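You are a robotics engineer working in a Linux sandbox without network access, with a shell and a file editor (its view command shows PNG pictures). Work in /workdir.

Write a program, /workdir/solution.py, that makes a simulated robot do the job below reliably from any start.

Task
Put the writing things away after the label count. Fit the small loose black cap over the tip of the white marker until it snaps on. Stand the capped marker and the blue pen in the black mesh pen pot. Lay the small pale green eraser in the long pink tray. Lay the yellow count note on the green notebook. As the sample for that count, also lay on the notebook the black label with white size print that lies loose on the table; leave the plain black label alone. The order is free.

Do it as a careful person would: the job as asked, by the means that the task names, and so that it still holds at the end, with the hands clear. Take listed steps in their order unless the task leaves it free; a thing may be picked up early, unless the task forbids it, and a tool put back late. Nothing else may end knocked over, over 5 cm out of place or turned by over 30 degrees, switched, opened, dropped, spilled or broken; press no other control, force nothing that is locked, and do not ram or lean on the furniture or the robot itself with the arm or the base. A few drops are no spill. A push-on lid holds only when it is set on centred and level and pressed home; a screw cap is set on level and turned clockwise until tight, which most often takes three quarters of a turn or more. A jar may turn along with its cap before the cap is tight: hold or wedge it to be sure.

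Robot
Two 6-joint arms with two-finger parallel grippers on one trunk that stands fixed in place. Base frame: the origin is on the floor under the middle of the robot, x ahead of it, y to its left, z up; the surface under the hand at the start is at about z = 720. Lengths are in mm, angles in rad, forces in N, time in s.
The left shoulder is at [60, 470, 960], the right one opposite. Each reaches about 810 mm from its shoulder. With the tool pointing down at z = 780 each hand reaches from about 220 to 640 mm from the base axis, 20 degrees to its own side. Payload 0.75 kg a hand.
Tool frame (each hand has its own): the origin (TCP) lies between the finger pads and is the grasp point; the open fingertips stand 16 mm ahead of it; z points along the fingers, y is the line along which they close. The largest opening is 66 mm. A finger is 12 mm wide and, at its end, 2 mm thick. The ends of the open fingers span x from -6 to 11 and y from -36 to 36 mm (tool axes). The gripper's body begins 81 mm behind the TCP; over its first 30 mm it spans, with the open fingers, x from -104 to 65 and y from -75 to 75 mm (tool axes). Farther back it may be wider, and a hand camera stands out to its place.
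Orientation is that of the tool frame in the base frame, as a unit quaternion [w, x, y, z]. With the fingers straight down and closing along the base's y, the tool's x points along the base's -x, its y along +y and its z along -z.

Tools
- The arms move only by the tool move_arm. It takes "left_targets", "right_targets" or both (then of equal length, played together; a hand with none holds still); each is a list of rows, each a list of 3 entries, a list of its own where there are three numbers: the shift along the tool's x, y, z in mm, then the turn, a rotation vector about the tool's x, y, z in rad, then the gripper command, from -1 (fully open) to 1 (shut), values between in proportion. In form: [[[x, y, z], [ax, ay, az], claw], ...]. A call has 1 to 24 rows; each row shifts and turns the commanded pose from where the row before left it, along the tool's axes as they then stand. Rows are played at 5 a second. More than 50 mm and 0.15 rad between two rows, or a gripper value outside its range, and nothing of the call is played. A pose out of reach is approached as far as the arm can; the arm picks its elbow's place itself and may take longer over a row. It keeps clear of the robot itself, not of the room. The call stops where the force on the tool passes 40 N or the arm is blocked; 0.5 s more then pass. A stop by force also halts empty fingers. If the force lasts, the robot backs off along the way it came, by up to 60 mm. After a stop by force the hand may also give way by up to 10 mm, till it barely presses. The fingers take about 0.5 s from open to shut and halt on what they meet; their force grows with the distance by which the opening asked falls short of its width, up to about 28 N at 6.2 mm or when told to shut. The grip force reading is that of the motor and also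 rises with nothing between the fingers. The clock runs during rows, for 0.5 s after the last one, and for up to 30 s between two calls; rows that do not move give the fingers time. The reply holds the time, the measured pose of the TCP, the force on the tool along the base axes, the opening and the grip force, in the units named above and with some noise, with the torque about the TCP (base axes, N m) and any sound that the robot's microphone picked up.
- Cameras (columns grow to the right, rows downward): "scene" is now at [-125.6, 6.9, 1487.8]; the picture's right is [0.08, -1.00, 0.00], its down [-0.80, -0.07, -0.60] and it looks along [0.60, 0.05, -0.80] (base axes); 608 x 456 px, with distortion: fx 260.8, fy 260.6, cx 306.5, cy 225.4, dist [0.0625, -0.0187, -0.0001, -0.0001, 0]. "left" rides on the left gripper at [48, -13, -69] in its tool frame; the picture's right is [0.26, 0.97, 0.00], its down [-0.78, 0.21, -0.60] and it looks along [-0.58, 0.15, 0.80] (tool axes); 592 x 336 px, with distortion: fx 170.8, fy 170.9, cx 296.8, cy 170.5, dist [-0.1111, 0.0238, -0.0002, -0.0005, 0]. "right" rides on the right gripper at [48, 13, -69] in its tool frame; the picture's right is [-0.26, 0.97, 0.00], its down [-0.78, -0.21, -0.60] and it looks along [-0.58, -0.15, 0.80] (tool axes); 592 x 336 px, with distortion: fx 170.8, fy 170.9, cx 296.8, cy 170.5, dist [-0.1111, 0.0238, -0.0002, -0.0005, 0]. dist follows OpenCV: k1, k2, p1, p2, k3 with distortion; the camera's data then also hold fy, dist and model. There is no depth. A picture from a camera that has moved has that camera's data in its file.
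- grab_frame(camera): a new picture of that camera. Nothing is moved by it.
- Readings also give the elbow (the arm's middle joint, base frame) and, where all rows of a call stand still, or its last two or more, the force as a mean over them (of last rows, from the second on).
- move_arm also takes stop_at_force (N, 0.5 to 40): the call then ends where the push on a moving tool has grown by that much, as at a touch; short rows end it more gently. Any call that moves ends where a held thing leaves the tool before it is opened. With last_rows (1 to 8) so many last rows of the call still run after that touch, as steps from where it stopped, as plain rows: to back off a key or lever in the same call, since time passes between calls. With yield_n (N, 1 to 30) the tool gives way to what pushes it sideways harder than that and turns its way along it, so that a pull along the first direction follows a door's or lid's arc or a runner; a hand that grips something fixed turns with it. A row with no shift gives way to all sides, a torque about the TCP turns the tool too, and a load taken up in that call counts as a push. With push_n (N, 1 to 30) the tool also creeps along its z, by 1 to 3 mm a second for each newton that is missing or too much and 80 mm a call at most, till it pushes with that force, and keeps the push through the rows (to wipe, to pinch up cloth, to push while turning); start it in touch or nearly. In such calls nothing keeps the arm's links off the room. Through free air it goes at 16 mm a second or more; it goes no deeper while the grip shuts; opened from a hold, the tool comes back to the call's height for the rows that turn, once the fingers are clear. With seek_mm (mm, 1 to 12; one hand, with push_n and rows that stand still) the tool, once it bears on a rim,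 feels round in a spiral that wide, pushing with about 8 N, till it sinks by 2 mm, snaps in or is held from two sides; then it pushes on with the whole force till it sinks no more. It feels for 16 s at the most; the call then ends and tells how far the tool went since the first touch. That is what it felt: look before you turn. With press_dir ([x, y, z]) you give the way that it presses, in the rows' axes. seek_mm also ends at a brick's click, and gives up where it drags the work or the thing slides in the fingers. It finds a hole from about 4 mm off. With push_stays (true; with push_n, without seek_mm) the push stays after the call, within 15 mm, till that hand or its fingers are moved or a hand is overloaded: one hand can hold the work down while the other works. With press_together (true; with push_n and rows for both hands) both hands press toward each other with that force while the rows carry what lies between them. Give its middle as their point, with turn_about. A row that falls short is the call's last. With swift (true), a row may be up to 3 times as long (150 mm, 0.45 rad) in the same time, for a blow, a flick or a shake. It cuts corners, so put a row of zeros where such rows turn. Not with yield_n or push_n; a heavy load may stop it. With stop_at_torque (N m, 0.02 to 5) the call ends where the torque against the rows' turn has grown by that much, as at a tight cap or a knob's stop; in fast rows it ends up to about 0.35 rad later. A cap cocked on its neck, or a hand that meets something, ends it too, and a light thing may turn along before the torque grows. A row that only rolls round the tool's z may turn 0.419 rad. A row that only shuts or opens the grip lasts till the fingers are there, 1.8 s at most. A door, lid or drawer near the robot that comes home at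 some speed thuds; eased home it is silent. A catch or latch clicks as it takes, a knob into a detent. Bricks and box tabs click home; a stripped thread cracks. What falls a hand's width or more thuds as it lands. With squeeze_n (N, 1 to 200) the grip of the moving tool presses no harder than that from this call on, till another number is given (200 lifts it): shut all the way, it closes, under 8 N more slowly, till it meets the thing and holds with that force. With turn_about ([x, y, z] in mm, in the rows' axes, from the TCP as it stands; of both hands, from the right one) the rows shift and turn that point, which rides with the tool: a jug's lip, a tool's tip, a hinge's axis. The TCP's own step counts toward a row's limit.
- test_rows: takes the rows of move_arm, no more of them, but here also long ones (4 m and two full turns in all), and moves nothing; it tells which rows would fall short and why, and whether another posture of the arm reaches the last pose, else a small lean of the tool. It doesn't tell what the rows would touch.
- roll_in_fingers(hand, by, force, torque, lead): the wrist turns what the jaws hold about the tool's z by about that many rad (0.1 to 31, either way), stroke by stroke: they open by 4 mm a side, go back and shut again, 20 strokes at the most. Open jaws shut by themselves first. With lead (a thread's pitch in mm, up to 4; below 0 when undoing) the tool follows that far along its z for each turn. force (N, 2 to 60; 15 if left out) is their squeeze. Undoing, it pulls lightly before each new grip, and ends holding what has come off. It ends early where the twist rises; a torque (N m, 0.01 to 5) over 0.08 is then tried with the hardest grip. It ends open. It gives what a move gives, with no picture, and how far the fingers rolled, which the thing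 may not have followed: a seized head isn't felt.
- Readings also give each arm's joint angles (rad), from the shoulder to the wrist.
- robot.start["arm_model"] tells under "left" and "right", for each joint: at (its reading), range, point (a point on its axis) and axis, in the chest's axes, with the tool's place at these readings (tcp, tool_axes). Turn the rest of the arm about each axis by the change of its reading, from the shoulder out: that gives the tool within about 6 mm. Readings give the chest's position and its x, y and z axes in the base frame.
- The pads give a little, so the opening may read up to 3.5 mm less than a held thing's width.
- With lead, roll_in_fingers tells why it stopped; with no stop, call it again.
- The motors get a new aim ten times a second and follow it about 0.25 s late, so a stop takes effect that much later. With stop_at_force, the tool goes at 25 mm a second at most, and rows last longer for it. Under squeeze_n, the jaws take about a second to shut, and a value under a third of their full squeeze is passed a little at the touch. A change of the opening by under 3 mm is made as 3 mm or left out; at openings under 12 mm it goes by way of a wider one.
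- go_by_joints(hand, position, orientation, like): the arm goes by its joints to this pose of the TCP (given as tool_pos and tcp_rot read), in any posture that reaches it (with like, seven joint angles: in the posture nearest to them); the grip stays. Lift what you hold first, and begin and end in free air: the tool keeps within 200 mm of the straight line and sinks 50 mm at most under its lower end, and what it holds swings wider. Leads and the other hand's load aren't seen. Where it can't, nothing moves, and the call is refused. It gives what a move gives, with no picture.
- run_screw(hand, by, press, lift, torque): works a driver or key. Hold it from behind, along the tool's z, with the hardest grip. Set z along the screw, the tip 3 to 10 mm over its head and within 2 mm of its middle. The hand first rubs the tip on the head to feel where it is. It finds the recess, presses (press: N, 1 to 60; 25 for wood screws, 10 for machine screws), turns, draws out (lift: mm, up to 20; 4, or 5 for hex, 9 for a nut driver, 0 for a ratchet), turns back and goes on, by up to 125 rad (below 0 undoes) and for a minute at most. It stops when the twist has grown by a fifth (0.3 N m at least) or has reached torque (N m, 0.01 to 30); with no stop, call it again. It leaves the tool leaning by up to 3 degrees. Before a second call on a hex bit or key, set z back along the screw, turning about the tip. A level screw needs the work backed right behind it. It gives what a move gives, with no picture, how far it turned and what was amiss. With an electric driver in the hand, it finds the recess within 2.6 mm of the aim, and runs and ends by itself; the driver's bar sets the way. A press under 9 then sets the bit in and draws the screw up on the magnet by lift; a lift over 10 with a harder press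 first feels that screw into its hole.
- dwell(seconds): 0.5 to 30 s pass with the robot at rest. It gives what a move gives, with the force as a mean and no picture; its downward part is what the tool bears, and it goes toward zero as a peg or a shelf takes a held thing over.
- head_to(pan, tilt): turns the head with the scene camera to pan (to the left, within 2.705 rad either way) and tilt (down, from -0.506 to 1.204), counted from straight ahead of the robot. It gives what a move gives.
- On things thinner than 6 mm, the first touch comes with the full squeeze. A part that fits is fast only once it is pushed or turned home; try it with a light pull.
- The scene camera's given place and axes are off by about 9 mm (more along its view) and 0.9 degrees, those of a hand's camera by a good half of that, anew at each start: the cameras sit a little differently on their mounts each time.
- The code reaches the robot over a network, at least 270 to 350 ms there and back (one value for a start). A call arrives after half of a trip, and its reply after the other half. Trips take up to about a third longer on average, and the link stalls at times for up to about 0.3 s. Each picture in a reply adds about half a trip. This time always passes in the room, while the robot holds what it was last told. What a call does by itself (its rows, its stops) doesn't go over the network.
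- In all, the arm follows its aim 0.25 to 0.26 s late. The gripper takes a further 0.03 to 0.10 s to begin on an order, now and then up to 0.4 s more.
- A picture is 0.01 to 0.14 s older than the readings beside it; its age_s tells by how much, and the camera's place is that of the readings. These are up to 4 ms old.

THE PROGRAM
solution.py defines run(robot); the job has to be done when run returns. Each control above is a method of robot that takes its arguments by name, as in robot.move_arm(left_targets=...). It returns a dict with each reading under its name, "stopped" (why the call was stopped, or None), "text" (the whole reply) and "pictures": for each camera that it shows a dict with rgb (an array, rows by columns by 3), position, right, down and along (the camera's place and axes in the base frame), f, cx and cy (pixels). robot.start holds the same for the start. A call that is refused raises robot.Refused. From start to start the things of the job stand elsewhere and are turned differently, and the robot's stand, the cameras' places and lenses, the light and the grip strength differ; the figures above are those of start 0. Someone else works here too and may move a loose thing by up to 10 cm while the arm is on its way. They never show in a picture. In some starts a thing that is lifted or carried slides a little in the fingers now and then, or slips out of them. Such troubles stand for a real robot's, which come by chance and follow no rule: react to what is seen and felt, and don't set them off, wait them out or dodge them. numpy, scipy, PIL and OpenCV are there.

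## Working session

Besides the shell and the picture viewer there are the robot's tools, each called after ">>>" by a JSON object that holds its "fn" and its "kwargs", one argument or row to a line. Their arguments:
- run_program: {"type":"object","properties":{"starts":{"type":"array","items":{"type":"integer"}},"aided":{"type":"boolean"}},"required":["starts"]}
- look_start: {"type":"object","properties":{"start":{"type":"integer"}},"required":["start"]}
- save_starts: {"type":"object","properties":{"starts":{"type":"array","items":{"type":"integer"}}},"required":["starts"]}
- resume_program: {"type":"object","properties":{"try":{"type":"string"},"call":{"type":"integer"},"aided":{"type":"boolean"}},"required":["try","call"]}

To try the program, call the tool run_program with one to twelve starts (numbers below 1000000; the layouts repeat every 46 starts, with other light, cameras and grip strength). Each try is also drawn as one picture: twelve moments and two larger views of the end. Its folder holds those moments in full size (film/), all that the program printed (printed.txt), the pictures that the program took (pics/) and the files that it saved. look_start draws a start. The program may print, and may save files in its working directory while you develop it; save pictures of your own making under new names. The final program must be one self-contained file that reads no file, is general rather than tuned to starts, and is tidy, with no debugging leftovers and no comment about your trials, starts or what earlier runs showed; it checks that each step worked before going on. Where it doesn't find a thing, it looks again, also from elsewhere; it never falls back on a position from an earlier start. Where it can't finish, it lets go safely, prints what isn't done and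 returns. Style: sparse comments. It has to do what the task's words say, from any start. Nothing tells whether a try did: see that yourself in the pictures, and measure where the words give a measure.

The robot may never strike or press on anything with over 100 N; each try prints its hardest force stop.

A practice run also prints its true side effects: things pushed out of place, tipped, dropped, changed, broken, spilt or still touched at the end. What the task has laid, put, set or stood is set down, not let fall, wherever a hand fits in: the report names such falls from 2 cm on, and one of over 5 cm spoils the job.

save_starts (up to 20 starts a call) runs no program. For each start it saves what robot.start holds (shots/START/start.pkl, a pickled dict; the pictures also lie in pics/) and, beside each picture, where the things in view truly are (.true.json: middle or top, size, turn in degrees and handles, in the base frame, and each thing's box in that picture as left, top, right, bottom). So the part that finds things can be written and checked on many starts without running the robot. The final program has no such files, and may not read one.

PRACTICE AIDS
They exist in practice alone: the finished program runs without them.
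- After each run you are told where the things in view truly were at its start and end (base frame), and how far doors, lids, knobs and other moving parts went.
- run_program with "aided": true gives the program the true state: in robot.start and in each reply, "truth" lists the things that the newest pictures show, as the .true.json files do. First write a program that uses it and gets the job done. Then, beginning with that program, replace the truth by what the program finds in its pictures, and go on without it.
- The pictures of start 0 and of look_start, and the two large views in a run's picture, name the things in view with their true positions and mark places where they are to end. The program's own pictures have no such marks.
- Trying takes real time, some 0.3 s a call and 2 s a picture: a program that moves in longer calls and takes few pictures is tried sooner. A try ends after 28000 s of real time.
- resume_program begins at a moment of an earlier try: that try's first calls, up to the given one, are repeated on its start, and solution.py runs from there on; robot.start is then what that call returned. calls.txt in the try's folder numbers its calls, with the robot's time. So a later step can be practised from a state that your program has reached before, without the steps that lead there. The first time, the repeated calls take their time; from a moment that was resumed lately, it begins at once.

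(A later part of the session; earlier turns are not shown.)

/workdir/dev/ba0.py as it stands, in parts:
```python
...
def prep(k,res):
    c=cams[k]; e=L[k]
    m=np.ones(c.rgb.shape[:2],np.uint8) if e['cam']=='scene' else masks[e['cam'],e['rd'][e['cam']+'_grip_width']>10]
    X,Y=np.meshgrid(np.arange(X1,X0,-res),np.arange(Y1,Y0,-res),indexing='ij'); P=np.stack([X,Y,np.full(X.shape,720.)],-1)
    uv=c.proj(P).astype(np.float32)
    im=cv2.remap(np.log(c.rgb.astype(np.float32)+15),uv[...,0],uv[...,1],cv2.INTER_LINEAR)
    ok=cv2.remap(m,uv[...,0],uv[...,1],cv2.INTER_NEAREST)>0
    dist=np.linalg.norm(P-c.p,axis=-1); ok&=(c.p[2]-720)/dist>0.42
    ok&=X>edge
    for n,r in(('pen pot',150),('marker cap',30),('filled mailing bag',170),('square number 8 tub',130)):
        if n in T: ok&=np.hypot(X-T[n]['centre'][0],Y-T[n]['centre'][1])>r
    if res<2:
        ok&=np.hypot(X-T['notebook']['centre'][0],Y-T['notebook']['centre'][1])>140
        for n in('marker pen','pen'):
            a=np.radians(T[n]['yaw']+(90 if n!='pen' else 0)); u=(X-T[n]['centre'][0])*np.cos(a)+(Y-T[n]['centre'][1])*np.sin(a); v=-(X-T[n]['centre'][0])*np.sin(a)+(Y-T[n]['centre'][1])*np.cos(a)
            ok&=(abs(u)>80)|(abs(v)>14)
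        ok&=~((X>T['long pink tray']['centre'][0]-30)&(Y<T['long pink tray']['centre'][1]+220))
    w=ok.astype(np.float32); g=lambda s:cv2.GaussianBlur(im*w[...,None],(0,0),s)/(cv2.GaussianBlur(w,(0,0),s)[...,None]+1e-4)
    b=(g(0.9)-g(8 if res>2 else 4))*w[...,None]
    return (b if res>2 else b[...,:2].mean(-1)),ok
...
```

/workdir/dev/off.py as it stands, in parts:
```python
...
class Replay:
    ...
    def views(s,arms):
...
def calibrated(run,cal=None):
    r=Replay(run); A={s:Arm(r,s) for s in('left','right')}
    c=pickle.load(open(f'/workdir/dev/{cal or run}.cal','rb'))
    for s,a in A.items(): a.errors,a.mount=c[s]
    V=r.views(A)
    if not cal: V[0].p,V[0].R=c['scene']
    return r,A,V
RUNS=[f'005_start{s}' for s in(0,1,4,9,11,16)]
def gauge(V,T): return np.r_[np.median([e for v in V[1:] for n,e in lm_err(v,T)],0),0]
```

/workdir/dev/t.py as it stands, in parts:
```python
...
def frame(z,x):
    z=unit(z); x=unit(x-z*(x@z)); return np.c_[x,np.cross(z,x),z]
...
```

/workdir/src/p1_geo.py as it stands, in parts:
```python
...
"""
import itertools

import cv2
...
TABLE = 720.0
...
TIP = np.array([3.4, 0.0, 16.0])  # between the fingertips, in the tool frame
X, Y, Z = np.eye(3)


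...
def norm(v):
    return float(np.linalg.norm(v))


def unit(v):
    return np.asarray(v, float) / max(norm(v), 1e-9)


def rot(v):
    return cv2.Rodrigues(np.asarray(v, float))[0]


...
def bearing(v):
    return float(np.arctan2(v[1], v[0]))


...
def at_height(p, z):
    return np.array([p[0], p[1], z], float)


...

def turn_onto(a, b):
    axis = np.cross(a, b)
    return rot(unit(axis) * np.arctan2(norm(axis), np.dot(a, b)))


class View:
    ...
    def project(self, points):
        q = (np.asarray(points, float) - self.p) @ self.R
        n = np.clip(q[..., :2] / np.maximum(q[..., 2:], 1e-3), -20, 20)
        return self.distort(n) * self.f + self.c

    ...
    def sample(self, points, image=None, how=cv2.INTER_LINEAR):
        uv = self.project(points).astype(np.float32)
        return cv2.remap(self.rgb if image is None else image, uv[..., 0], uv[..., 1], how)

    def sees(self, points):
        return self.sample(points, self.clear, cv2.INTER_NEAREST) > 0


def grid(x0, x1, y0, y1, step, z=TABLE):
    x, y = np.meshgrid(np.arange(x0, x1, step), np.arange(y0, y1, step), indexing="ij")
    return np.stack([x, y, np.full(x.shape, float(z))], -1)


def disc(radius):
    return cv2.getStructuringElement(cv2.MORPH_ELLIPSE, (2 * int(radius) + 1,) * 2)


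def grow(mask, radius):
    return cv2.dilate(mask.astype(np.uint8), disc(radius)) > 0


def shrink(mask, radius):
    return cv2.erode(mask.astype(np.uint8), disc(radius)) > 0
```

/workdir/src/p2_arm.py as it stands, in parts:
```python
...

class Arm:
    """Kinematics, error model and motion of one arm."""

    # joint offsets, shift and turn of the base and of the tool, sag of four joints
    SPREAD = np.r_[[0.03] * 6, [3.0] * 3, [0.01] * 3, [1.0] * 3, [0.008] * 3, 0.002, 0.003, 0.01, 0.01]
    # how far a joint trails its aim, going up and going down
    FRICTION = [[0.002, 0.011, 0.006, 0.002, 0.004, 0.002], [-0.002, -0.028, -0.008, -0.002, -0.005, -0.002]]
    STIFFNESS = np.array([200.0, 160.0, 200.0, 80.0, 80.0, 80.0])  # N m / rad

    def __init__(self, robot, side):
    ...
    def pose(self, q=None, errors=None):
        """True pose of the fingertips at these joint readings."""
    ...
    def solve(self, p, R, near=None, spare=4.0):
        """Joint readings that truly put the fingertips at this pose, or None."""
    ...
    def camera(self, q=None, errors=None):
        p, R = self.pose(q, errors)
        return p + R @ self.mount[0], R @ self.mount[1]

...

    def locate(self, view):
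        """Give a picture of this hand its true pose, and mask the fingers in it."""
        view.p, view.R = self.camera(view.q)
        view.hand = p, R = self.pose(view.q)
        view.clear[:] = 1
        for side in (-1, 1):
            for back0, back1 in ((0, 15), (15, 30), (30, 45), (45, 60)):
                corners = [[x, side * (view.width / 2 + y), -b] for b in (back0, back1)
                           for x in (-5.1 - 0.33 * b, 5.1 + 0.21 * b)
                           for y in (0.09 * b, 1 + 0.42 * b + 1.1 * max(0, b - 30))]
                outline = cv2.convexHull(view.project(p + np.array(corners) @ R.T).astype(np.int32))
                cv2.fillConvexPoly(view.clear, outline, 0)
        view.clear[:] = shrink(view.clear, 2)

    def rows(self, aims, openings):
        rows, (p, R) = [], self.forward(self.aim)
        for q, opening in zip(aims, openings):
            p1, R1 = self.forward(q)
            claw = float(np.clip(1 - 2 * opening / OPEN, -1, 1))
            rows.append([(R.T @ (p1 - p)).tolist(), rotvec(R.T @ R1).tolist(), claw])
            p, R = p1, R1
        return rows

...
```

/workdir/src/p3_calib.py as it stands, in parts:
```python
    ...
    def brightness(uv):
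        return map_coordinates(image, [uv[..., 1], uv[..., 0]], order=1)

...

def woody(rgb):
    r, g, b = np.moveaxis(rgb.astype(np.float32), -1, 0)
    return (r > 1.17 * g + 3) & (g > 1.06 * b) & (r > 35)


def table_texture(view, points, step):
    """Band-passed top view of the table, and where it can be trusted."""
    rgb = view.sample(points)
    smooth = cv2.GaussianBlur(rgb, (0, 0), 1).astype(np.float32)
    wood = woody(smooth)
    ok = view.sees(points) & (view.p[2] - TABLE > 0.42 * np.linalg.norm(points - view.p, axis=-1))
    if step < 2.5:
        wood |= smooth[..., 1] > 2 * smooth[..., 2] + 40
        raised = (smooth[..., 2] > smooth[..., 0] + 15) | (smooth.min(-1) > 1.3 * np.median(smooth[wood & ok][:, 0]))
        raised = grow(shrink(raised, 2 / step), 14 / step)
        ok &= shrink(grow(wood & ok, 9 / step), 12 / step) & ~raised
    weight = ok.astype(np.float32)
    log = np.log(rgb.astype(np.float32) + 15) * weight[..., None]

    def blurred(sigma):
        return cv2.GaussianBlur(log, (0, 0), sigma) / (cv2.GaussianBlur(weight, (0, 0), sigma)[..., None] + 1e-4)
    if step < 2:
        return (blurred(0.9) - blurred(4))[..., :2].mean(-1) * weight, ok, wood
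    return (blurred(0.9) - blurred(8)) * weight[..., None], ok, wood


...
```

View /workdir/dev/v/a.png

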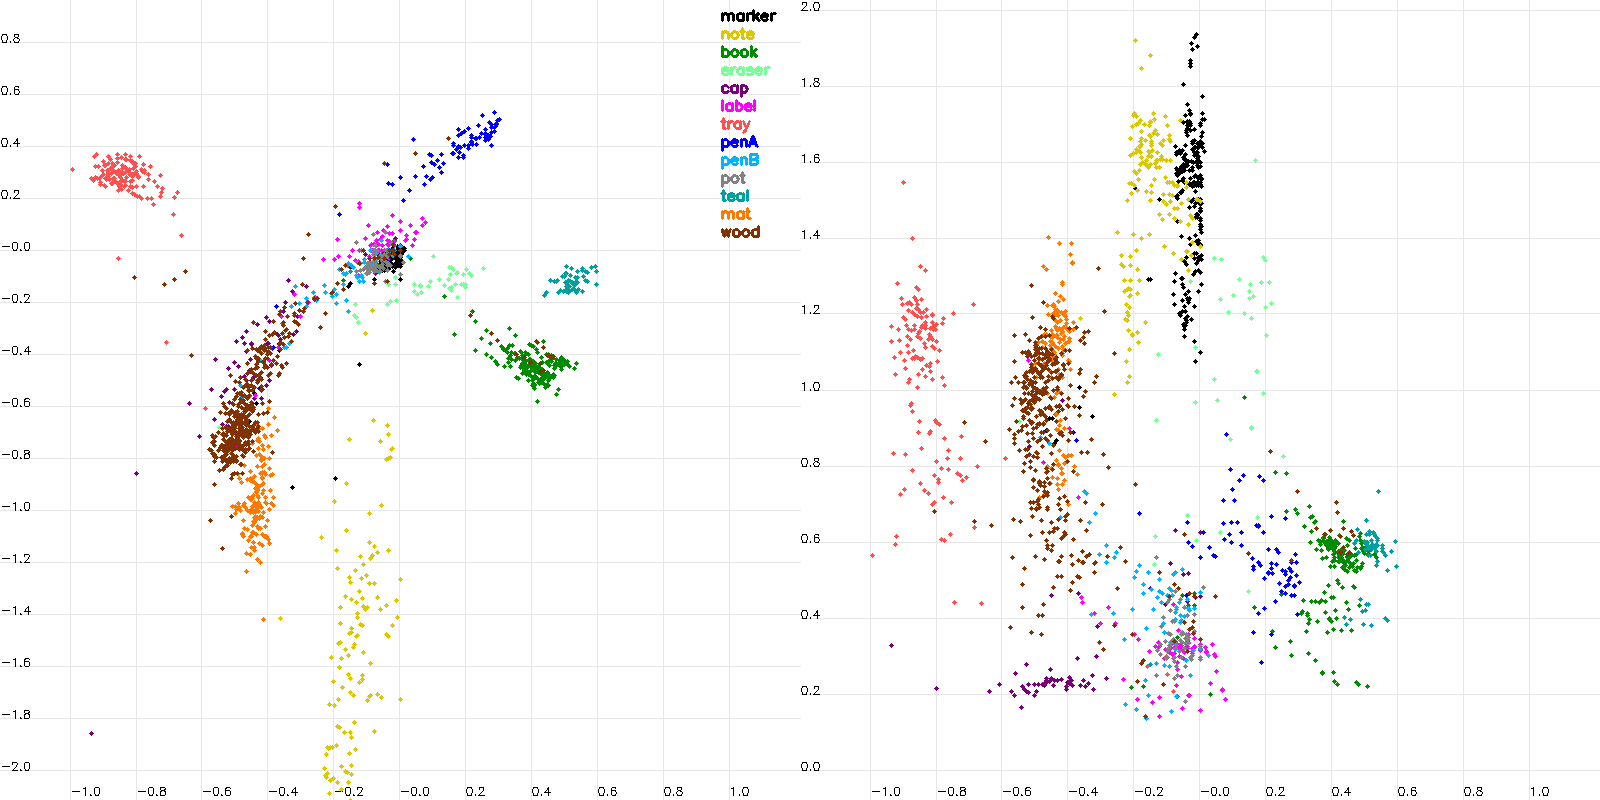

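```bash
cd /workdir && python3 - <<'E'
s=open('src/p2_arm.py').read()
old=s[s.index("    def locate(self"):s.index("    def rows(self")]
new='''    def locate(self, view):
        """Give a picture of this hand its true pose, and mask the fingers in it."""
        view.p, view.R = self.camera(view.q)
        p, R = self.pose(view.q)
        view.clear[:] = 1
        view.hide([p + piece @ R.T for piece in finger_pieces(view.width, 60)])

'''
s=s.replace(old,new)
s=s.replace('''class Arm:
''','''def finger_pieces(width, length=BODY):
    """Corners of convex pieces of both fingers, in the fingertip frame."""
    cuts = [b for b in (0, 15, 30, 45, 60, BODY) if b <= length]
    return [np.array([[x, side * min(width / 2 + y, 75), -b] for b in ends
                      for x in (-5.1 - 0.33 * b, 5.1 + 0.21 * b)
                      for y in (0.09 * b, 1 + 0.42 * b + 1.1 * max(0, b - 30))])
            for side in (-1, 1) for ends in zip(cuts, cuts[1:])]


class Arm:
''')
open('src/p2_arm.py','w').write(s)
s=open('src/p1_geo.py').read()
s=s.replace('''X, Y, Z = np.eye(3)
''','''BODY = 97.0  # from the fingertips back to the gripper's body
X, Y, Z = np.eye(3)
''')
s=s.replace('''def turn_onto(a, b):''','''def frame(x, z):
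    """Axes with the first along x and the last as near to z as can be."""
    y = unit(np.cross(z, x))
    return np.c_[unit(x), y, np.cross(unit(x), y)]


def corners(xs, ys, zs):
    return np.array(list(itertools.product(xs, ys, zs)), float)


def ramp(x, low, high):
    return np.clip((x - low) / (high - low), 0, 1)


def turn_onto(a, b):''')
s=s.replace('''        return self.sample(points, self.clear, cv2.INTER_NEAREST) > 0
''','''        return self.sample(points, self.clear, cv2.INTER_NEAREST) > 0

    def hide(self, pieces):
        """Mask what these convex bodies cover."""
        covered = np.zeros_like(self.clear)
        for piece in pieces:
            piece = piece[(piece - self.p) @ self.R[:, 2] > 5]
            if len(piece) > 2:
                outline = cv2.convexHull(np.clip(self.project(piece), -9999, 9999).astype(np.int32))
                cv2.fillConvexPoly(covered, outline, 1)
        self.clear[grow(covered, 2)] = 0

    @functools.cached_property
    def light(self):
        """The picture, smoothed, in units of the wood's brightness."""
        rgb = cv2.GaussianBlur(self.rgb.astype(np.float32), (0, 0), 0.7)
        wood = rgb[woody(rgb)][:, 0]
        return rgb / np.float32(np.clip(np.percentile(wood, 65), 110, 210) if len(wood) > 500 else 155)

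    @functools.cached_property
    def colours(self):
        """How well each pixel fits each colour."""
        r, g, b = np.moveaxis(self.light + np.float32(0.02), -1, 0)
        u, v = np.log(g / r), np.log(b / g)
        return {"white": ramp(u, -0.26, -0.14) * ramp(u, 0.12, 0.04) * ramp(v, -0.36, -0.2) * ramp(g, 0.45, 0.65),
                "yellow": ramp(u, -0.38, -0.26) * ramp(u, 0.2, 0.08) * ramp(v, -0.5, -0.8),
                "green": ramp(u, 0.08, 0.22) * ramp(v, -0.18, -0.3),
                "teal": ramp(u, 0.2, 0.35) * ramp(v, -0.3, -0.2) * ramp(v, 0.2, 0.1),
                "mint": ramp(u, -0.06, 0.07) * ramp(u, 0.38, 0.28) * ramp(v, -0.36, -0.24)
                * ramp(v, 0.15, 0.05) * ramp(g, 0.4, 0.6),
                "blue": ramp(u, -0.25, -0.05) * ramp(v, 0.08, 0.25),
                "pink": ramp(u, -0.45, -0.62) * ramp(v, -0.15, 0.05),
                "black": ramp(np.maximum(r, b) - 0.5 * np.clip(u, -0.5, 0), 0.66, 0.46) * ramp(u, 0.3, 0.15),
                "wood": ramp(u, -0.2, -0.32) * ramp(v, -0.15, -0.3) * ramp(r, 0.2, 0.35)}


def woody(rgb):
    r, g, b = np.moveaxis(rgb.astype(np.float32), -1, 0)
    return (r > 1.17 * g + 3) & (g > 1.06 * b) & (r > 35)
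''')
s=s.replace("import itertools\n","import functools\nimport itertools\n")
open('src/p1_geo.py','w').write(s)
s=open('src/p3_calib.py').read()
s=s.replace(s[s.index("def woody"):s.index("def table_texture")],"")
open('src/p3_calib.py','w').write(s)
E
cat > src/p4_things.py <<'E'
# ---------------------------------------------------------------- things

def rod(colour, *profile):
    """A round part along x, from pairs of place and radius."""
    ring = np.linspace(0, 2 * np.pi, 24, endpoint=False)
    return colour, np.array([[x, r * np.cos(a), r * np.sin(a)] for x, r in profile for a in ring])


def block(colour, *size):
    return colour, corners(*[(-s / 2, s / 2) for s in size])


SHAPES = {
    "marker": [rod("white", (-64.5, 6.7), (38, 6.7)), rod("white", (38, 5.3), (47, 5.3), (57, 3.2)),
               rod("black", (57, 1.8), (64.5, 0.9))],
    "capped marker": [rod("white", (-64.5, 6.7), (38, 6.7)), rod("black", (38, 7), (71, 7))],
    "pen": [rod("blue", (-15, 4.8), (65, 4.8)), rod("black", (-55, 4.8), (-15, 4.8)),
            rod("white", (-71, 0.8), (-55, 3.8)), rod("white", (65, 2), (71, 2))],
    "cap": [rod("black", (-16.5, 7), (16.5, 7))],
    "pot": [rod("black", (-49, 38), (49, 40))],
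    "eraser": [block("mint", 24, 10, 7)],
    "note": [block("yellow", 45, 44, 0.6)],
    "label": [block("black", 25, 14, 0.6)],
    "notebook": [block("green", 155, 210, 13)],
    "tray": [block("pink", 420, 43, 11)],
}
# mixes of red, green and blue that drop at a part's edge
CONTRAST = {"white": (0, 0, 1), "yellow": (0, 1, -1), "green": (-1, 1, 0), "mint": (-0.6, 1, 0),
            "blue": (-0.6, 0, 1), "pink": (0, -1, 1), "black": (-0.6, -0.4, 0)}
ON_TABLE = np.array([[15, 0, 0, 0, 0, 0], [0, 15, 0, 0, 0, 0], [0, 0, 0, 0, 0, 0.3]])


class Thing:
    """A body of convex parts at a pose."""

    def __init__(self, kind, p, R=np.eye(3), parts=None):
        self.kind, self.p, self.R = kind, np.asarray(p, float), R
        self.parts = parts or SHAPES[kind]
        points = np.vstack([points for _, points in self.parts])
        self.low, self.high = points.min(0), points.max(0)
        self.round = len(points) > 8
        self.match = 0.0

    @property
    def axis(self):
        return self.R[:, 0]

    def at(self, p, R=None):
        return Thing(self.kind, p, self.R if R is None else R, self.parts)

    def along(self, x):
        return self.p + x * self.axis

    def pieces(self):
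        return [self.p + points @ self.R.T for _, points in self.parts]

    def distance(self, points):
        q = np.abs((points - self.p) @ self.R - (self.high + self.low) / 2)
        half = (self.high - self.low) / 2
        q = np.stack([q[..., 0], np.hypot(q[..., 1], q[..., 2])], -1) - half[:2] if self.round else q - half
        return np.linalg.norm(np.maximum(q, 0), axis=-1) + np.minimum(q.max(-1), 0)

    def outline(self, view):
        """Points of its silhouette in a view, with their outward normals and colours."""
        flat = [view.project(piece).astype(np.float32) for piece in self.pieces()]
        hulls = [cv2.convexHull(uv, returnPoints=False).ravel() for uv in flat]
        for (colour, points), uv, hull in zip(self.parts, flat, hulls):
            ring = np.r_[hull, hull[0]]
            arc = np.r_[0, np.cumsum(np.linalg.norm(np.diff(uv[ring], axis=0), axis=1))]
            count = int(np.clip(arc[-1] / 2.5, 6, 90))
            places = (np.arange(count) + 0.5) * arc[-1] / count
            local, ahead = (np.stack([np.interp(places + d, arc, c) for c in points[ring].T], -1) for d in (0, 0.2))
            here = view.project(self.p + local @ self.R.T)
            t = view.project(self.p + ahead @ self.R.T) - here
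            normals = np.c_[t[:, 1], -t[:, 0]] / (np.linalg.norm(t, axis=1)[:, None] + 1e-9)
            free = [all(cv2.pointPolygonTest(other[h], tuple(map(float, spot)), False) < 0
                        for other, h in zip(flat, hulls) if other is not uv) for spot in here + normals]
            yield colour, local[free], here[free], normals[free]

    def edges(self, view, reach):
        """Its outline's points, where the view shows the edge for each, and how clearly."""
        found = []
        for colour, local, here, normals in self.outline(view):
            steps = np.arange(-reach, reach + 0.1, 0.25)
            probe = (here[:, None] + steps[:, None] * normals[:, None]).astype(np.float32)
            if len(probe):
                def read(image, shift, how=cv2.INTER_LINEAR):
                    return cv2.remap(image, (probe + shift * normals[:, None]).astype(np.float32), None, how)
                drop = (read(view.light, -0.9) - read(view.light, 0.9)) @ CONTRAST[colour]
                clear = read(view.clear, 0, cv2.INTER_NEAREST) > 0
                drop *= clear * (0.3 + 0.7 * read(view.colours[colour], -1.8))
                best = np.argmax(drop * (1 - 0.4 * (steps / reach) ** 2), 1)
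                rows = np.flatnonzero(clear[:, abs(steps) < 2.1].all(1))
                found.append((local[rows], probe[rows, best[rows]], normals[rows],
                              ramp(drop[rows, best[rows]], 0.015, 0.06)))
        return [np.concatenate(column) for column in zip(*found)] if found else None

    def fit(self, views, freedom=ON_TABLE, reaches=(6, 4, 2.5)):
        """The thing, moved onto its outline in the views. Rows of freedom are likely shifts and turns."""
        def moved(x):
            return self.at(self.p + (x @ freedom)[:3], rot((x @ freedom)[3:]) @ self.R)

        def misses(x):
            p, R = self.p + (x @ freedom)[:3], rot((x @ freedom)[3:]) @ self.R
            return np.concatenate([((view.project(p + local @ R.T) - spots) * normals).sum(1)
                                   for view, (local, spots, normals, _) in seen])

        x = np.zeros(len(freedom))
        for reach in reaches:
            seen = [(view, e) for view in views if (e := moved(x).edges(view, reach)) and len(e[0])]
            if not seen:
                return self.at(self.p)
            clearly = np.concatenate([e[3] for _, e in seen])
            for _ in range(4):
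                r = misses(x)
                J = np.array([misses(x + 0.01 * d) - r for d in np.eye(len(x))]).T / 0.01
                w = clearly / (1 + (3.5 * r / reach) ** 2)
                x = x - np.linalg.solve((J.T * w) @ J + np.eye(len(x)), (J.T * w) @ r + x)
        thing = moved(x)
        thing.match = float(np.sum(clearly * np.exp(-(misses(x) / 1.6) ** 2)) / max(len(clearly), 12))
        return thing


def top_view(views, points, colour):
    """Share of a colour at these points, the nearer and steeper views counting more."""
    total, weight = 0, 1e-12
    for view in views:
        rays = view.p - points
        w = view.sees(points) * np.maximum(rays[..., 2], 0) ** 3 / np.sum(rays * rays, -1) ** 2.25
        total, weight = total + w * view.sample(points, view.colours[colour]), weight + w
    return (total / weight).astype(np.float32)


def search(model, views, area, step, others=()):
    """Places in an area where the model, turned about the vertical, fits the colours; the best first."""
    upright = abs(model.axis[2]) > 0.9
    size = norm(model.high[:2] - model.low[:2]) / 2 if not upright else model.high[1]
    half = int((size + 9) / step)
    bounds = np.add(area, np.array([-1, 1, -1, 1]) * half * step)
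    layers = []
    for z in model.p[2] + (np.array([-0.9, 0, 0.9]) * model.high[0] if upright else np.zeros(1)):
        points = grid(*bounds, step, z)
        free = np.all([other.distance(points) > 3 for other in others], 0)
        layers.append({colour: top_view(views, points, colour) * free for colour, _ in model.parts})
    turns = [0.0] if upright else np.linspace(0, (2 if len(model.parts) > 1 else 1) * np.pi,
                                              int(np.clip(size / 1.7, 12, 48)), endpoint=False)
    scores = []
    for turn in turns:
        kernels = {colour: np.zeros((2 * half + 1,) * 2, np.float32) for colour, _ in model.parts}
        for colour, local in model.parts:
            flat = (local @ (rot(turn * Z) @ model.R).T)[:, 1::-1] / step + half
            cv2.fillConvexPoly(kernels[colour], cv2.convexHull(np.int32(8 * flat)), 1, shift=3)
        body = sum(kernels.values()) > 0
        rim = grow(body, 8 / step) & ~grow(body, 2 / step)
        scores.append(sum(cv2.filter2D(layer[colour], -1, np.float32(inside / body.sum() - rim * inside.sum() / body.sum() / rim.sum()))
                          for layer in layers for colour, inside in kernels.items()) / len(layers))
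    scores = np.array(scores)[:, half:-half, half:-half]
    best, points = scores.max(0), points[half:-half, half:-half]
    for _ in range(3):
        i, j = np.unravel_index(best.argmax(), best.shape)
        yield float(best[i, j]), model.at(at_height(points[i, j], model.p[2]),
                                          rot(turns[scores[:, i, j].argmax()] * Z) @ model.R)
        best[np.linalg.norm(points - points[i, j], axis=-1) < 12 + size / 2] = -1


def resting(kind, floor=TABLE, upright=False):
    """A model of a thing as it rests on a surface."""
    thing = Thing(kind, np.zeros(3), frame(-Z if kind == "cap" else Z, X) if upright else np.eye(3))
    return thing.at((floor - np.vstack(thing.pieces())[:, 2].min()) * Z)


E
cat > dev/x.py <<'E'
from off import *
N={'marker':'marker pen','pen':'pen','cap':'marker cap','pot':'pen pot','eraser':'eraser','note':'count note','label':'lone size label','notebook':'notebook','tray':'long pink tray'}
DECK=[corners((-200,160),(y,y+100),(833,)) for y in range(-600,600,100)]
for run in RUNS:
    r,A,V=calibrated(run); T=r.truth; G=gauge(V,T); V=V[:8]+V[11:18]; print(run)
    for v in V: v.hide(DECK)
    near=T['count note']['centre'][0]-270
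    for k,n in N.items():
        t=time.time(); m=resting(k,upright=k in('cap','pot')); out=[]
        for sc,c in search(m,V,(near+15,near+320,-560,420),4 if k in('tray','notebook','pot') else 2):
            vs=sorted([v for v in V if v.sees(c.p[None,None])[0,0]],key=lambda v:norm(v.p-c.p)**2/(v.p[2]-720))[:4]
            f=c.fit(vs)
            out.append(f'{sc:.2f} m{f.match:.2f} {(f.p-G-T[n]["centre"])[:2]} {np.degrees(bearing(f.axis))-T[n].get("yaw",0):.0f}')
        print('  ',k,' | '.join(out),round(time.time()-t,1))
E
python3 dev/x.py
```

```text
005_start0
   marker 0.90 m0.91 [ 1.7 -0.7] 90 | 0.61 m0.55 [-42.2  -0.5] 270 | 0.51 m0.53 [38.  -1.1] 90 1.6
   pen 0.67 m0.84 [-0.2 -2.2] 181 | 0.45 m0.54 [47.   4.6] 0 | 0.33 m0.21 [-104.5  364.9] 172 1.8
   cap 0.46 m0.83 [1.2 0.1] 90 | 0.30 m0.43 [116.3  29. ] 90 | 0.23 m0.35 [124.  -88.6] 90 0.6
   pot 0.28 m0.74 [-0.9  1.8] -97 | 0.20 m0.17 [-172.4  729.1] -97 | 0.20 m0.13 [-8.3 16.7] -97 0.2
   eraser 0.64 m0.69 [1.5 0.3] 7 | 0.55 m0.50 [ 38.3 788.8] 25 | 0.51 m0.43 [ 10.4 774.4] 28 0.3
   note 0.65 m0.69 [ 1.1 -0.4] 20 | 0.21 m0.30 [-10.7  22.1] 127 | 0.17 m0.27 [33.  16.3] 22 0.3
   label 0.51 m0.92 [0.8 0. ] 22 | 0.45 m0.45 [-168.4  182.8] 15 | 0.39 m0.44 [-208.   557.3] 0 0.3
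   notebook 0.76 m0.59 [7.5 3.2] 0 | 0.34 m0.22 [ 42.5 -62.7] 0 | 0.32 m0.21 [-28.8  73.9] 0 0.3
   tray 0.65 m0.59 [ 0.7 -0.1] 0 | 0.47 m0.56 [  1.8 124.1] 0 | 0.40 m0.41 [   0.6 -111.6] 0 0.4
005_start1
   marker 0.88 m0.95 [2.2 0.7] 89 | 0.59 m0.62 [-39.3   1.4] 269 | 0.51 m0.69 [37.5  0.3] 89 1.4
   pen 0.56 m0.58 [-36.7  32.1] -1 | 0.55 m0.81 [3.5 2.1] 179 | 0.28 m0.25 [-21.1 280.1] -0 1.9
   cap 0.40 m0.32 [-93.8 389.8] 90 | 0.38 m0.70 [0.6 2.1] 90 | 0.38 m0.33 [-81.5 377.9] 90 0.6
   pot 0.33 m0.69 [-0.7  0.7] -174 | 0.19 m0.16 [ 7.2 30.7] -174 | 0.13 m0.09 [-101.3  185.1] -174 0.2
   eraser 0.59 m0.51 [-2.   1.2] 190 | 0.54 m0.52 [ 30.7 614.5] 80 | 0.47 m0.48 [ 50.7 636.9] 82 0.3
   note 0.64 m0.71 [1.8 1.1] 20 | 0.22 m0.28 [-7.8 21.2] 126 | 0.18 m0.29 [35.1 13.8] 21 0.4
   label 0.49 m0.48 [-212.1  359.4] 156 | 0.42 m0.19 [-203.6   84.5] 86 | 0.42 m0.30 [-215.6  441.9] 49 0.3
   notebook 0.89 m0.64 [4.5 2.6] 180 | 0.39 m0.28 [-45.5  46.9] 180 | 0.38 m0.22 [ 67.1 -52.7] 180 0.3
   tray 0.76 m0.78 [-0.4 -0.2] -0 | 0.54 m0.63 [ 12.1 113.1] -0 | 0.52 m0.53 [ -14.5 -120.5] -1 0.4
005_start4
   marker 0.90 m0.94 [2.4 1.1] 89 | 0.62 m0.62 [-42.1   2.1] 269 | 0.50 m0.65 [39.8  0.4] 89 1.5
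   pen 0.74 m0.64 [-3.  2.] 180 | 0.42 m0.55 [47.   1.5] 359 | 0.29 m0.24 [-57.5   2.9] 179 2.2
   cap 0.51 m0.77 [0.6 4.4] 90 | 0.44 m0.46 [116.5  29.7] 90 | 0.34 m0.45 [ 60.4 -42.5] 90 0.7
   pot 0.40 m0.79 [-0.4  2. ] 98 | 0.17 m0.07 [-166.2   -1.3] 98 | 0.17 m0.06 [-179.2  534.1] 98 0.3
   eraser 0.70 m0.63 [-0.9  2.8] -1 | 0.54 m0.46 [ 81.3 489.4] -30 | 0.43 m0.42 [ 77.8 515.2] -26 0.3
   note 0.65 m0.74 [2.8 0.7] 19 | 0.20 m0.25 [-8.6 23.7] 127 | 0.19 m0.30 [35.8 13.4] 21 0.4
   label 0.47 m0.38 [-151.8  268.9] 34 | 0.42 m0.32 [-148.8  432.9] 10 | 0.41 m0.88 [0.6 1.4] 20 0.3
   notebook 0.85 m0.47 [4.9 5.9] 179 | 0.40 m0.24 [-59.6  -3.6] 178 | 0.37 m0.17 [72.5 15.3] 179 0.3
   tray 0.74 m0.87 [-2.7  0.5] -0 | 0.53 m0.56 [  -5.9 -118.4] -0 | 0.52 m0.67 [  0.2 109.6] -0 0.4
005_start9
   marker 0.88 m0.93 [ 1.4 -0. ] 90 | 0.59 m0.64 [-40.6   0.2] 270 | 0.50 m0.57 [38.5 -0. ] 90 1.5
   pen 0.56 m0.85 [-3.8 -0.4] -180 | 0.46 m0.65 [ 44.8 -12.2] 0 | 0.24 m0.10 [ -46.5 -173.5] -14 2.1
   cap 0.41 m0.74 [ 0.1 -0.2] 90 | 0.34 m0.49 [116.1  26.9] 90 | 0.34 m0.31 [-82.1 357. ] 90 0.7
   pot 0.39 m0.80 [0.2 0.6] -81 | 0.23 m0.11 [-2.  26.5] -81 | 0.13 m0.08 [-29.6   8.1] -81 0.2
   eraser 0.66 m0.62 [-0.8 -1.1] 189 | 0.49 m0.53 [ 31.6 414.8] 198 | 0.41 m0.38 [ 43.5 441.9] 197 0.3
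   note 0.63 m0.71 [ 0.8 -0. ] 19 | 0.25 m0.35 [-5.1 19.5] 100 | 0.19 m0.26 [34.4 13.8] 22 0.4
   label 0.48 m0.39 [-208.9  332.3] 177 | 0.41 m0.35 [-70.2  55.9] 161 | 0.41 m0.84 [0.4 0. ] 21 0.3
   notebook 0.86 m0.54 [0.5 1.5] 180 | 0.39 m0.16 [ 69.9 -27.4] 180 | 0.39 m0.23 [-61.6  28. ] 180 0.3
   tray 0.90 m0.79 [1.1 2.7] 180 | 0.62 m0.62 [  0.6 112.4] 180 | 0.59 m0.52 [   1.7 -124.8] 180 0.4
005_start11
   marker 0.86 m0.88 [ 2.6 -0.5] 89 | 0.60 m0.58 [-36.7   0.1] 269 | 0.49 m0.56 [39.6 -1. ] 89 1.4
   pen 0.64 m0.87 [3.9 1.6] 180 | 0.47 m0.76 [-45.1   7.9] -0 | 0.28 m0.44 [55.7 -7.4] 177 2.2
   cap 0.45 m0.81 [1.3 1.6] 90 | 0.32 m0.39 [116.   29.5] 90 | 0.31 m0.39 [58.2 48.1] 90 0.7
   pot 0.42 m0.78 [-0.5  2.3] -14 | 0.24 m0.11 [-15.1 702.2] -14 | 0.20 m0.23 [ 1.  20.3] -14 0.2
   eraser 0.61 m0.54 [0.8 5.4] 191 | 0.56 m0.35 [164.8 697. ] 155 | 0.53 m0.25 [133.1 691.3] 155 0.3
   note 0.62 m0.67 [ 2.1 -0.2] 20 | 0.20 m0.26 [-9.7 21.9] 131 | 0.17 m0.24 [35.  13.5] 22 0.4
   label 0.49 m0.91 [0.5 0.5] 21 | 0.46 m0.36 [-57.6  17.6] 165 | 0.39 m0.33 [-210.9  564.4] 101 0.3
   notebook 0.87 m0.64 [9.9 1. ] -0 | 0.39 m0.29 [ 20.9 -62.8] -0 | 0.36 m0.20 [-5.1 86.7] -0 0.3
   tray 0.68 m0.70 [-2.2 -0.5] 179 | 0.49 m0.61 [ -1.8 105.1] 180 | 0.39 m0.41 [  -2.1 -123.1] 180 0.4
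005_start16
   marker 0.92 m0.91 [2.2 0.3] 89 | 0.61 m0.62 [-37.7   0.8] 269 | 0.51 m0.57 [39.4 -0.1] 89 1.6
   pen 0.78 m0.71 [-2.2  0.5] -180 | 0.46 m0.57 [48.3 -0.3] 0 | 0.36 m0.06 [-45.7 483.8] -64 2.2
   cap 0.48 m0.38 [-84.3 588.9] 90 | 0.43 m0.70 [0.4 1.8] 90 | 0.38 m0.46 [116.2  29.5] 90 0.7
   pot 0.33 m0.77 [-2.2  3.9] 95 | 0.26 m0.11 [-121.8  749.7] 95 | 0.23 m0.20 [-12.   13.5] 95 0.3
   eraser 0.66 m0.62 [-3.   3.9] -1 | 0.62 m0.44 [ 38.5 578.4] 63 | 0.45 m0.30 [  8.4 585.9] 65 0.3
   note 0.64 m0.65 [1.6 0.6] 20 | 0.20 m0.30 [-8.5 21.9] 123 | 0.18 m0.28 [34.8 13.4] 20 0.4
   label 0.69 m0.44 [-207.2  564.3] 111 | 0.60 m0.36 [-208.    92.4] -2 | 0.44 m0.43 [-166.8  559.4] -0 0.3
   notebook 0.85 m0.69 [2.7 0.8] 179 | 0.37 m0.18 [25.8 67.1] 180 | 0.36 m0.29 [-12.9 -62.8] 179 0.3
   tray 0.75 m0.65 [-1.1  0.2] 179 | 0.53 m0.56 [ -0.1 123.7] 180 | 0.50 m0.40 [  -4.7 -121. ] 179 0.4
```

```bash
cd /workdir && cat >> dev/off.py <<'E'
def overlay(v,things,size=380,pad=14):
    uv=np.vstack([v.project(np.vstack(t.pieces())) for t in things]); c=(uv.min(0)+uv.max(0))/2; h=(uv.max(0)-uv.min(0)).max()/2+pad; s=size/2/h
    M=np.array([[s,0,size/2-s*c[0]],[0,s,size/2-s*c[1]]]); im=cv2.warpAffine(v.rgb[...,::-1],M,(size,size),flags=cv2.INTER_CUBIC)
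    for t in things:
        for col,l,here,n in t.outline(v):
            for p in here: cv2.circle(im,tuple(np.int32((M@np.r_[p,1])*8)),8,(0,255,0) if t.kind!='notebook' else (0,0,255),-1,shift=3)
    cv2.putText(im,' '.join(f'{t.kind} {t.match:.2f}' for t in things),(2,12),0,.45,(0,255,255))
    return im
def sheet(ims,cols,name='a'):
    ims=list(ims)+[np.zeros_like(ims[0])]*(-len(ims)%cols)
    cv2.imwrite(f'/workdir/dev/v/{name}.png',np.vstack([np.hstack(ims[i:i+cols]) for i in range(0,len(ims),cols)]))
E
cat > dev/x.py <<'E'
from off import *
ims=[]
FREE=np.diag([3,3,3,.08,.08,.08])
r,A,V=calibrated('011_start0','005_start0'); G=np.array([1.8,-.5,0])
for i,v in enumerate(V[:8]): print(i,v.arm.side,v.p)
m=Thing('marker',np.array([326,34,827.])+G,frame([0.1,-.66,.75],Z)).fit([V[2],V[3]],FREE); print(m.p-G,m.axis,m.match)
c=Thing('cap',np.array([328,-40,903.])+G,frame([0,1,-1],Z)).fit([V[2]],FREE); print(c.p-G,c.axis,c.match)
ims+=[overlay(V[2],[m,c]),overlay(V[3],[m])]
c=Thing('cap',np.array([328,-23,887.])+G,frame([0,1,-1],Z)).fit([V[4],V[5]],FREE); print(c.p-G,c.axis,c.match)
ims+=[overlay(V[5],[m,c])]
m=Thing('capped marker',np.array([323,10,850.])+G,frame([0.1,-.84,.54],Z)).fit(V[-2:],FREE); print(m.p-G,m.axis,m.match); ims+=[overlay(V[-1],[m])]
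r,A,V=calibrated('005_start4'); T=r.truth; G=gauge(V,T)
for k,n,a in(('pen','pen',180),('pot','pen pot',0),('eraser','eraser',0),('notebook','notebook',0),('note','count note',20),('label','lone size label',20),('tray','long pink tray',0),('cap','marker cap',0)):
    m=resting(k,upright=k in('cap','pot')); c=m.at(at_height(T[n]['centre']+G,m.p[2]),rot(np.radians(T[n].get('yaw',0)+a)*Z)@m.R)
    vs=sorted([v for v in V if v.sees(np.vstack(c.pieces())[None]).mean()>.7],key=lambda v:norm(v.p-c.p))[:3]
    f=c.fit(vs); ims.append(overlay(vs[0],[f]))
sheet(ims,4)
E
python3 dev/x.py
```

```text
0 right [319.4  19.2 923.3]
1 left [412.2 -40.2 925.6]
2 right [341.6 -66.5 995.9]
3 left [346.2  75.8 923.8]
4 right [341.3 -50.5 979.5]
5 left [345.9  76.  924.7]
6 right [345.4 -45.8 977.1]
7 left [349.1  78.8 923.8]
[326.1  33.2 826.6] [ 0.  -0.6  0.8] 0.832705045510854
[328.7 -41.9 900.8] [-0.   0.7 -0.8] 0.8673770509406709
[327.9 -25.6 885.9] [-0.   0.7 -0.7] 0.7779135901914186
[323.6   7.9 846.8] [ 0.  -0.8  0.5] 0.4429447389694197
```

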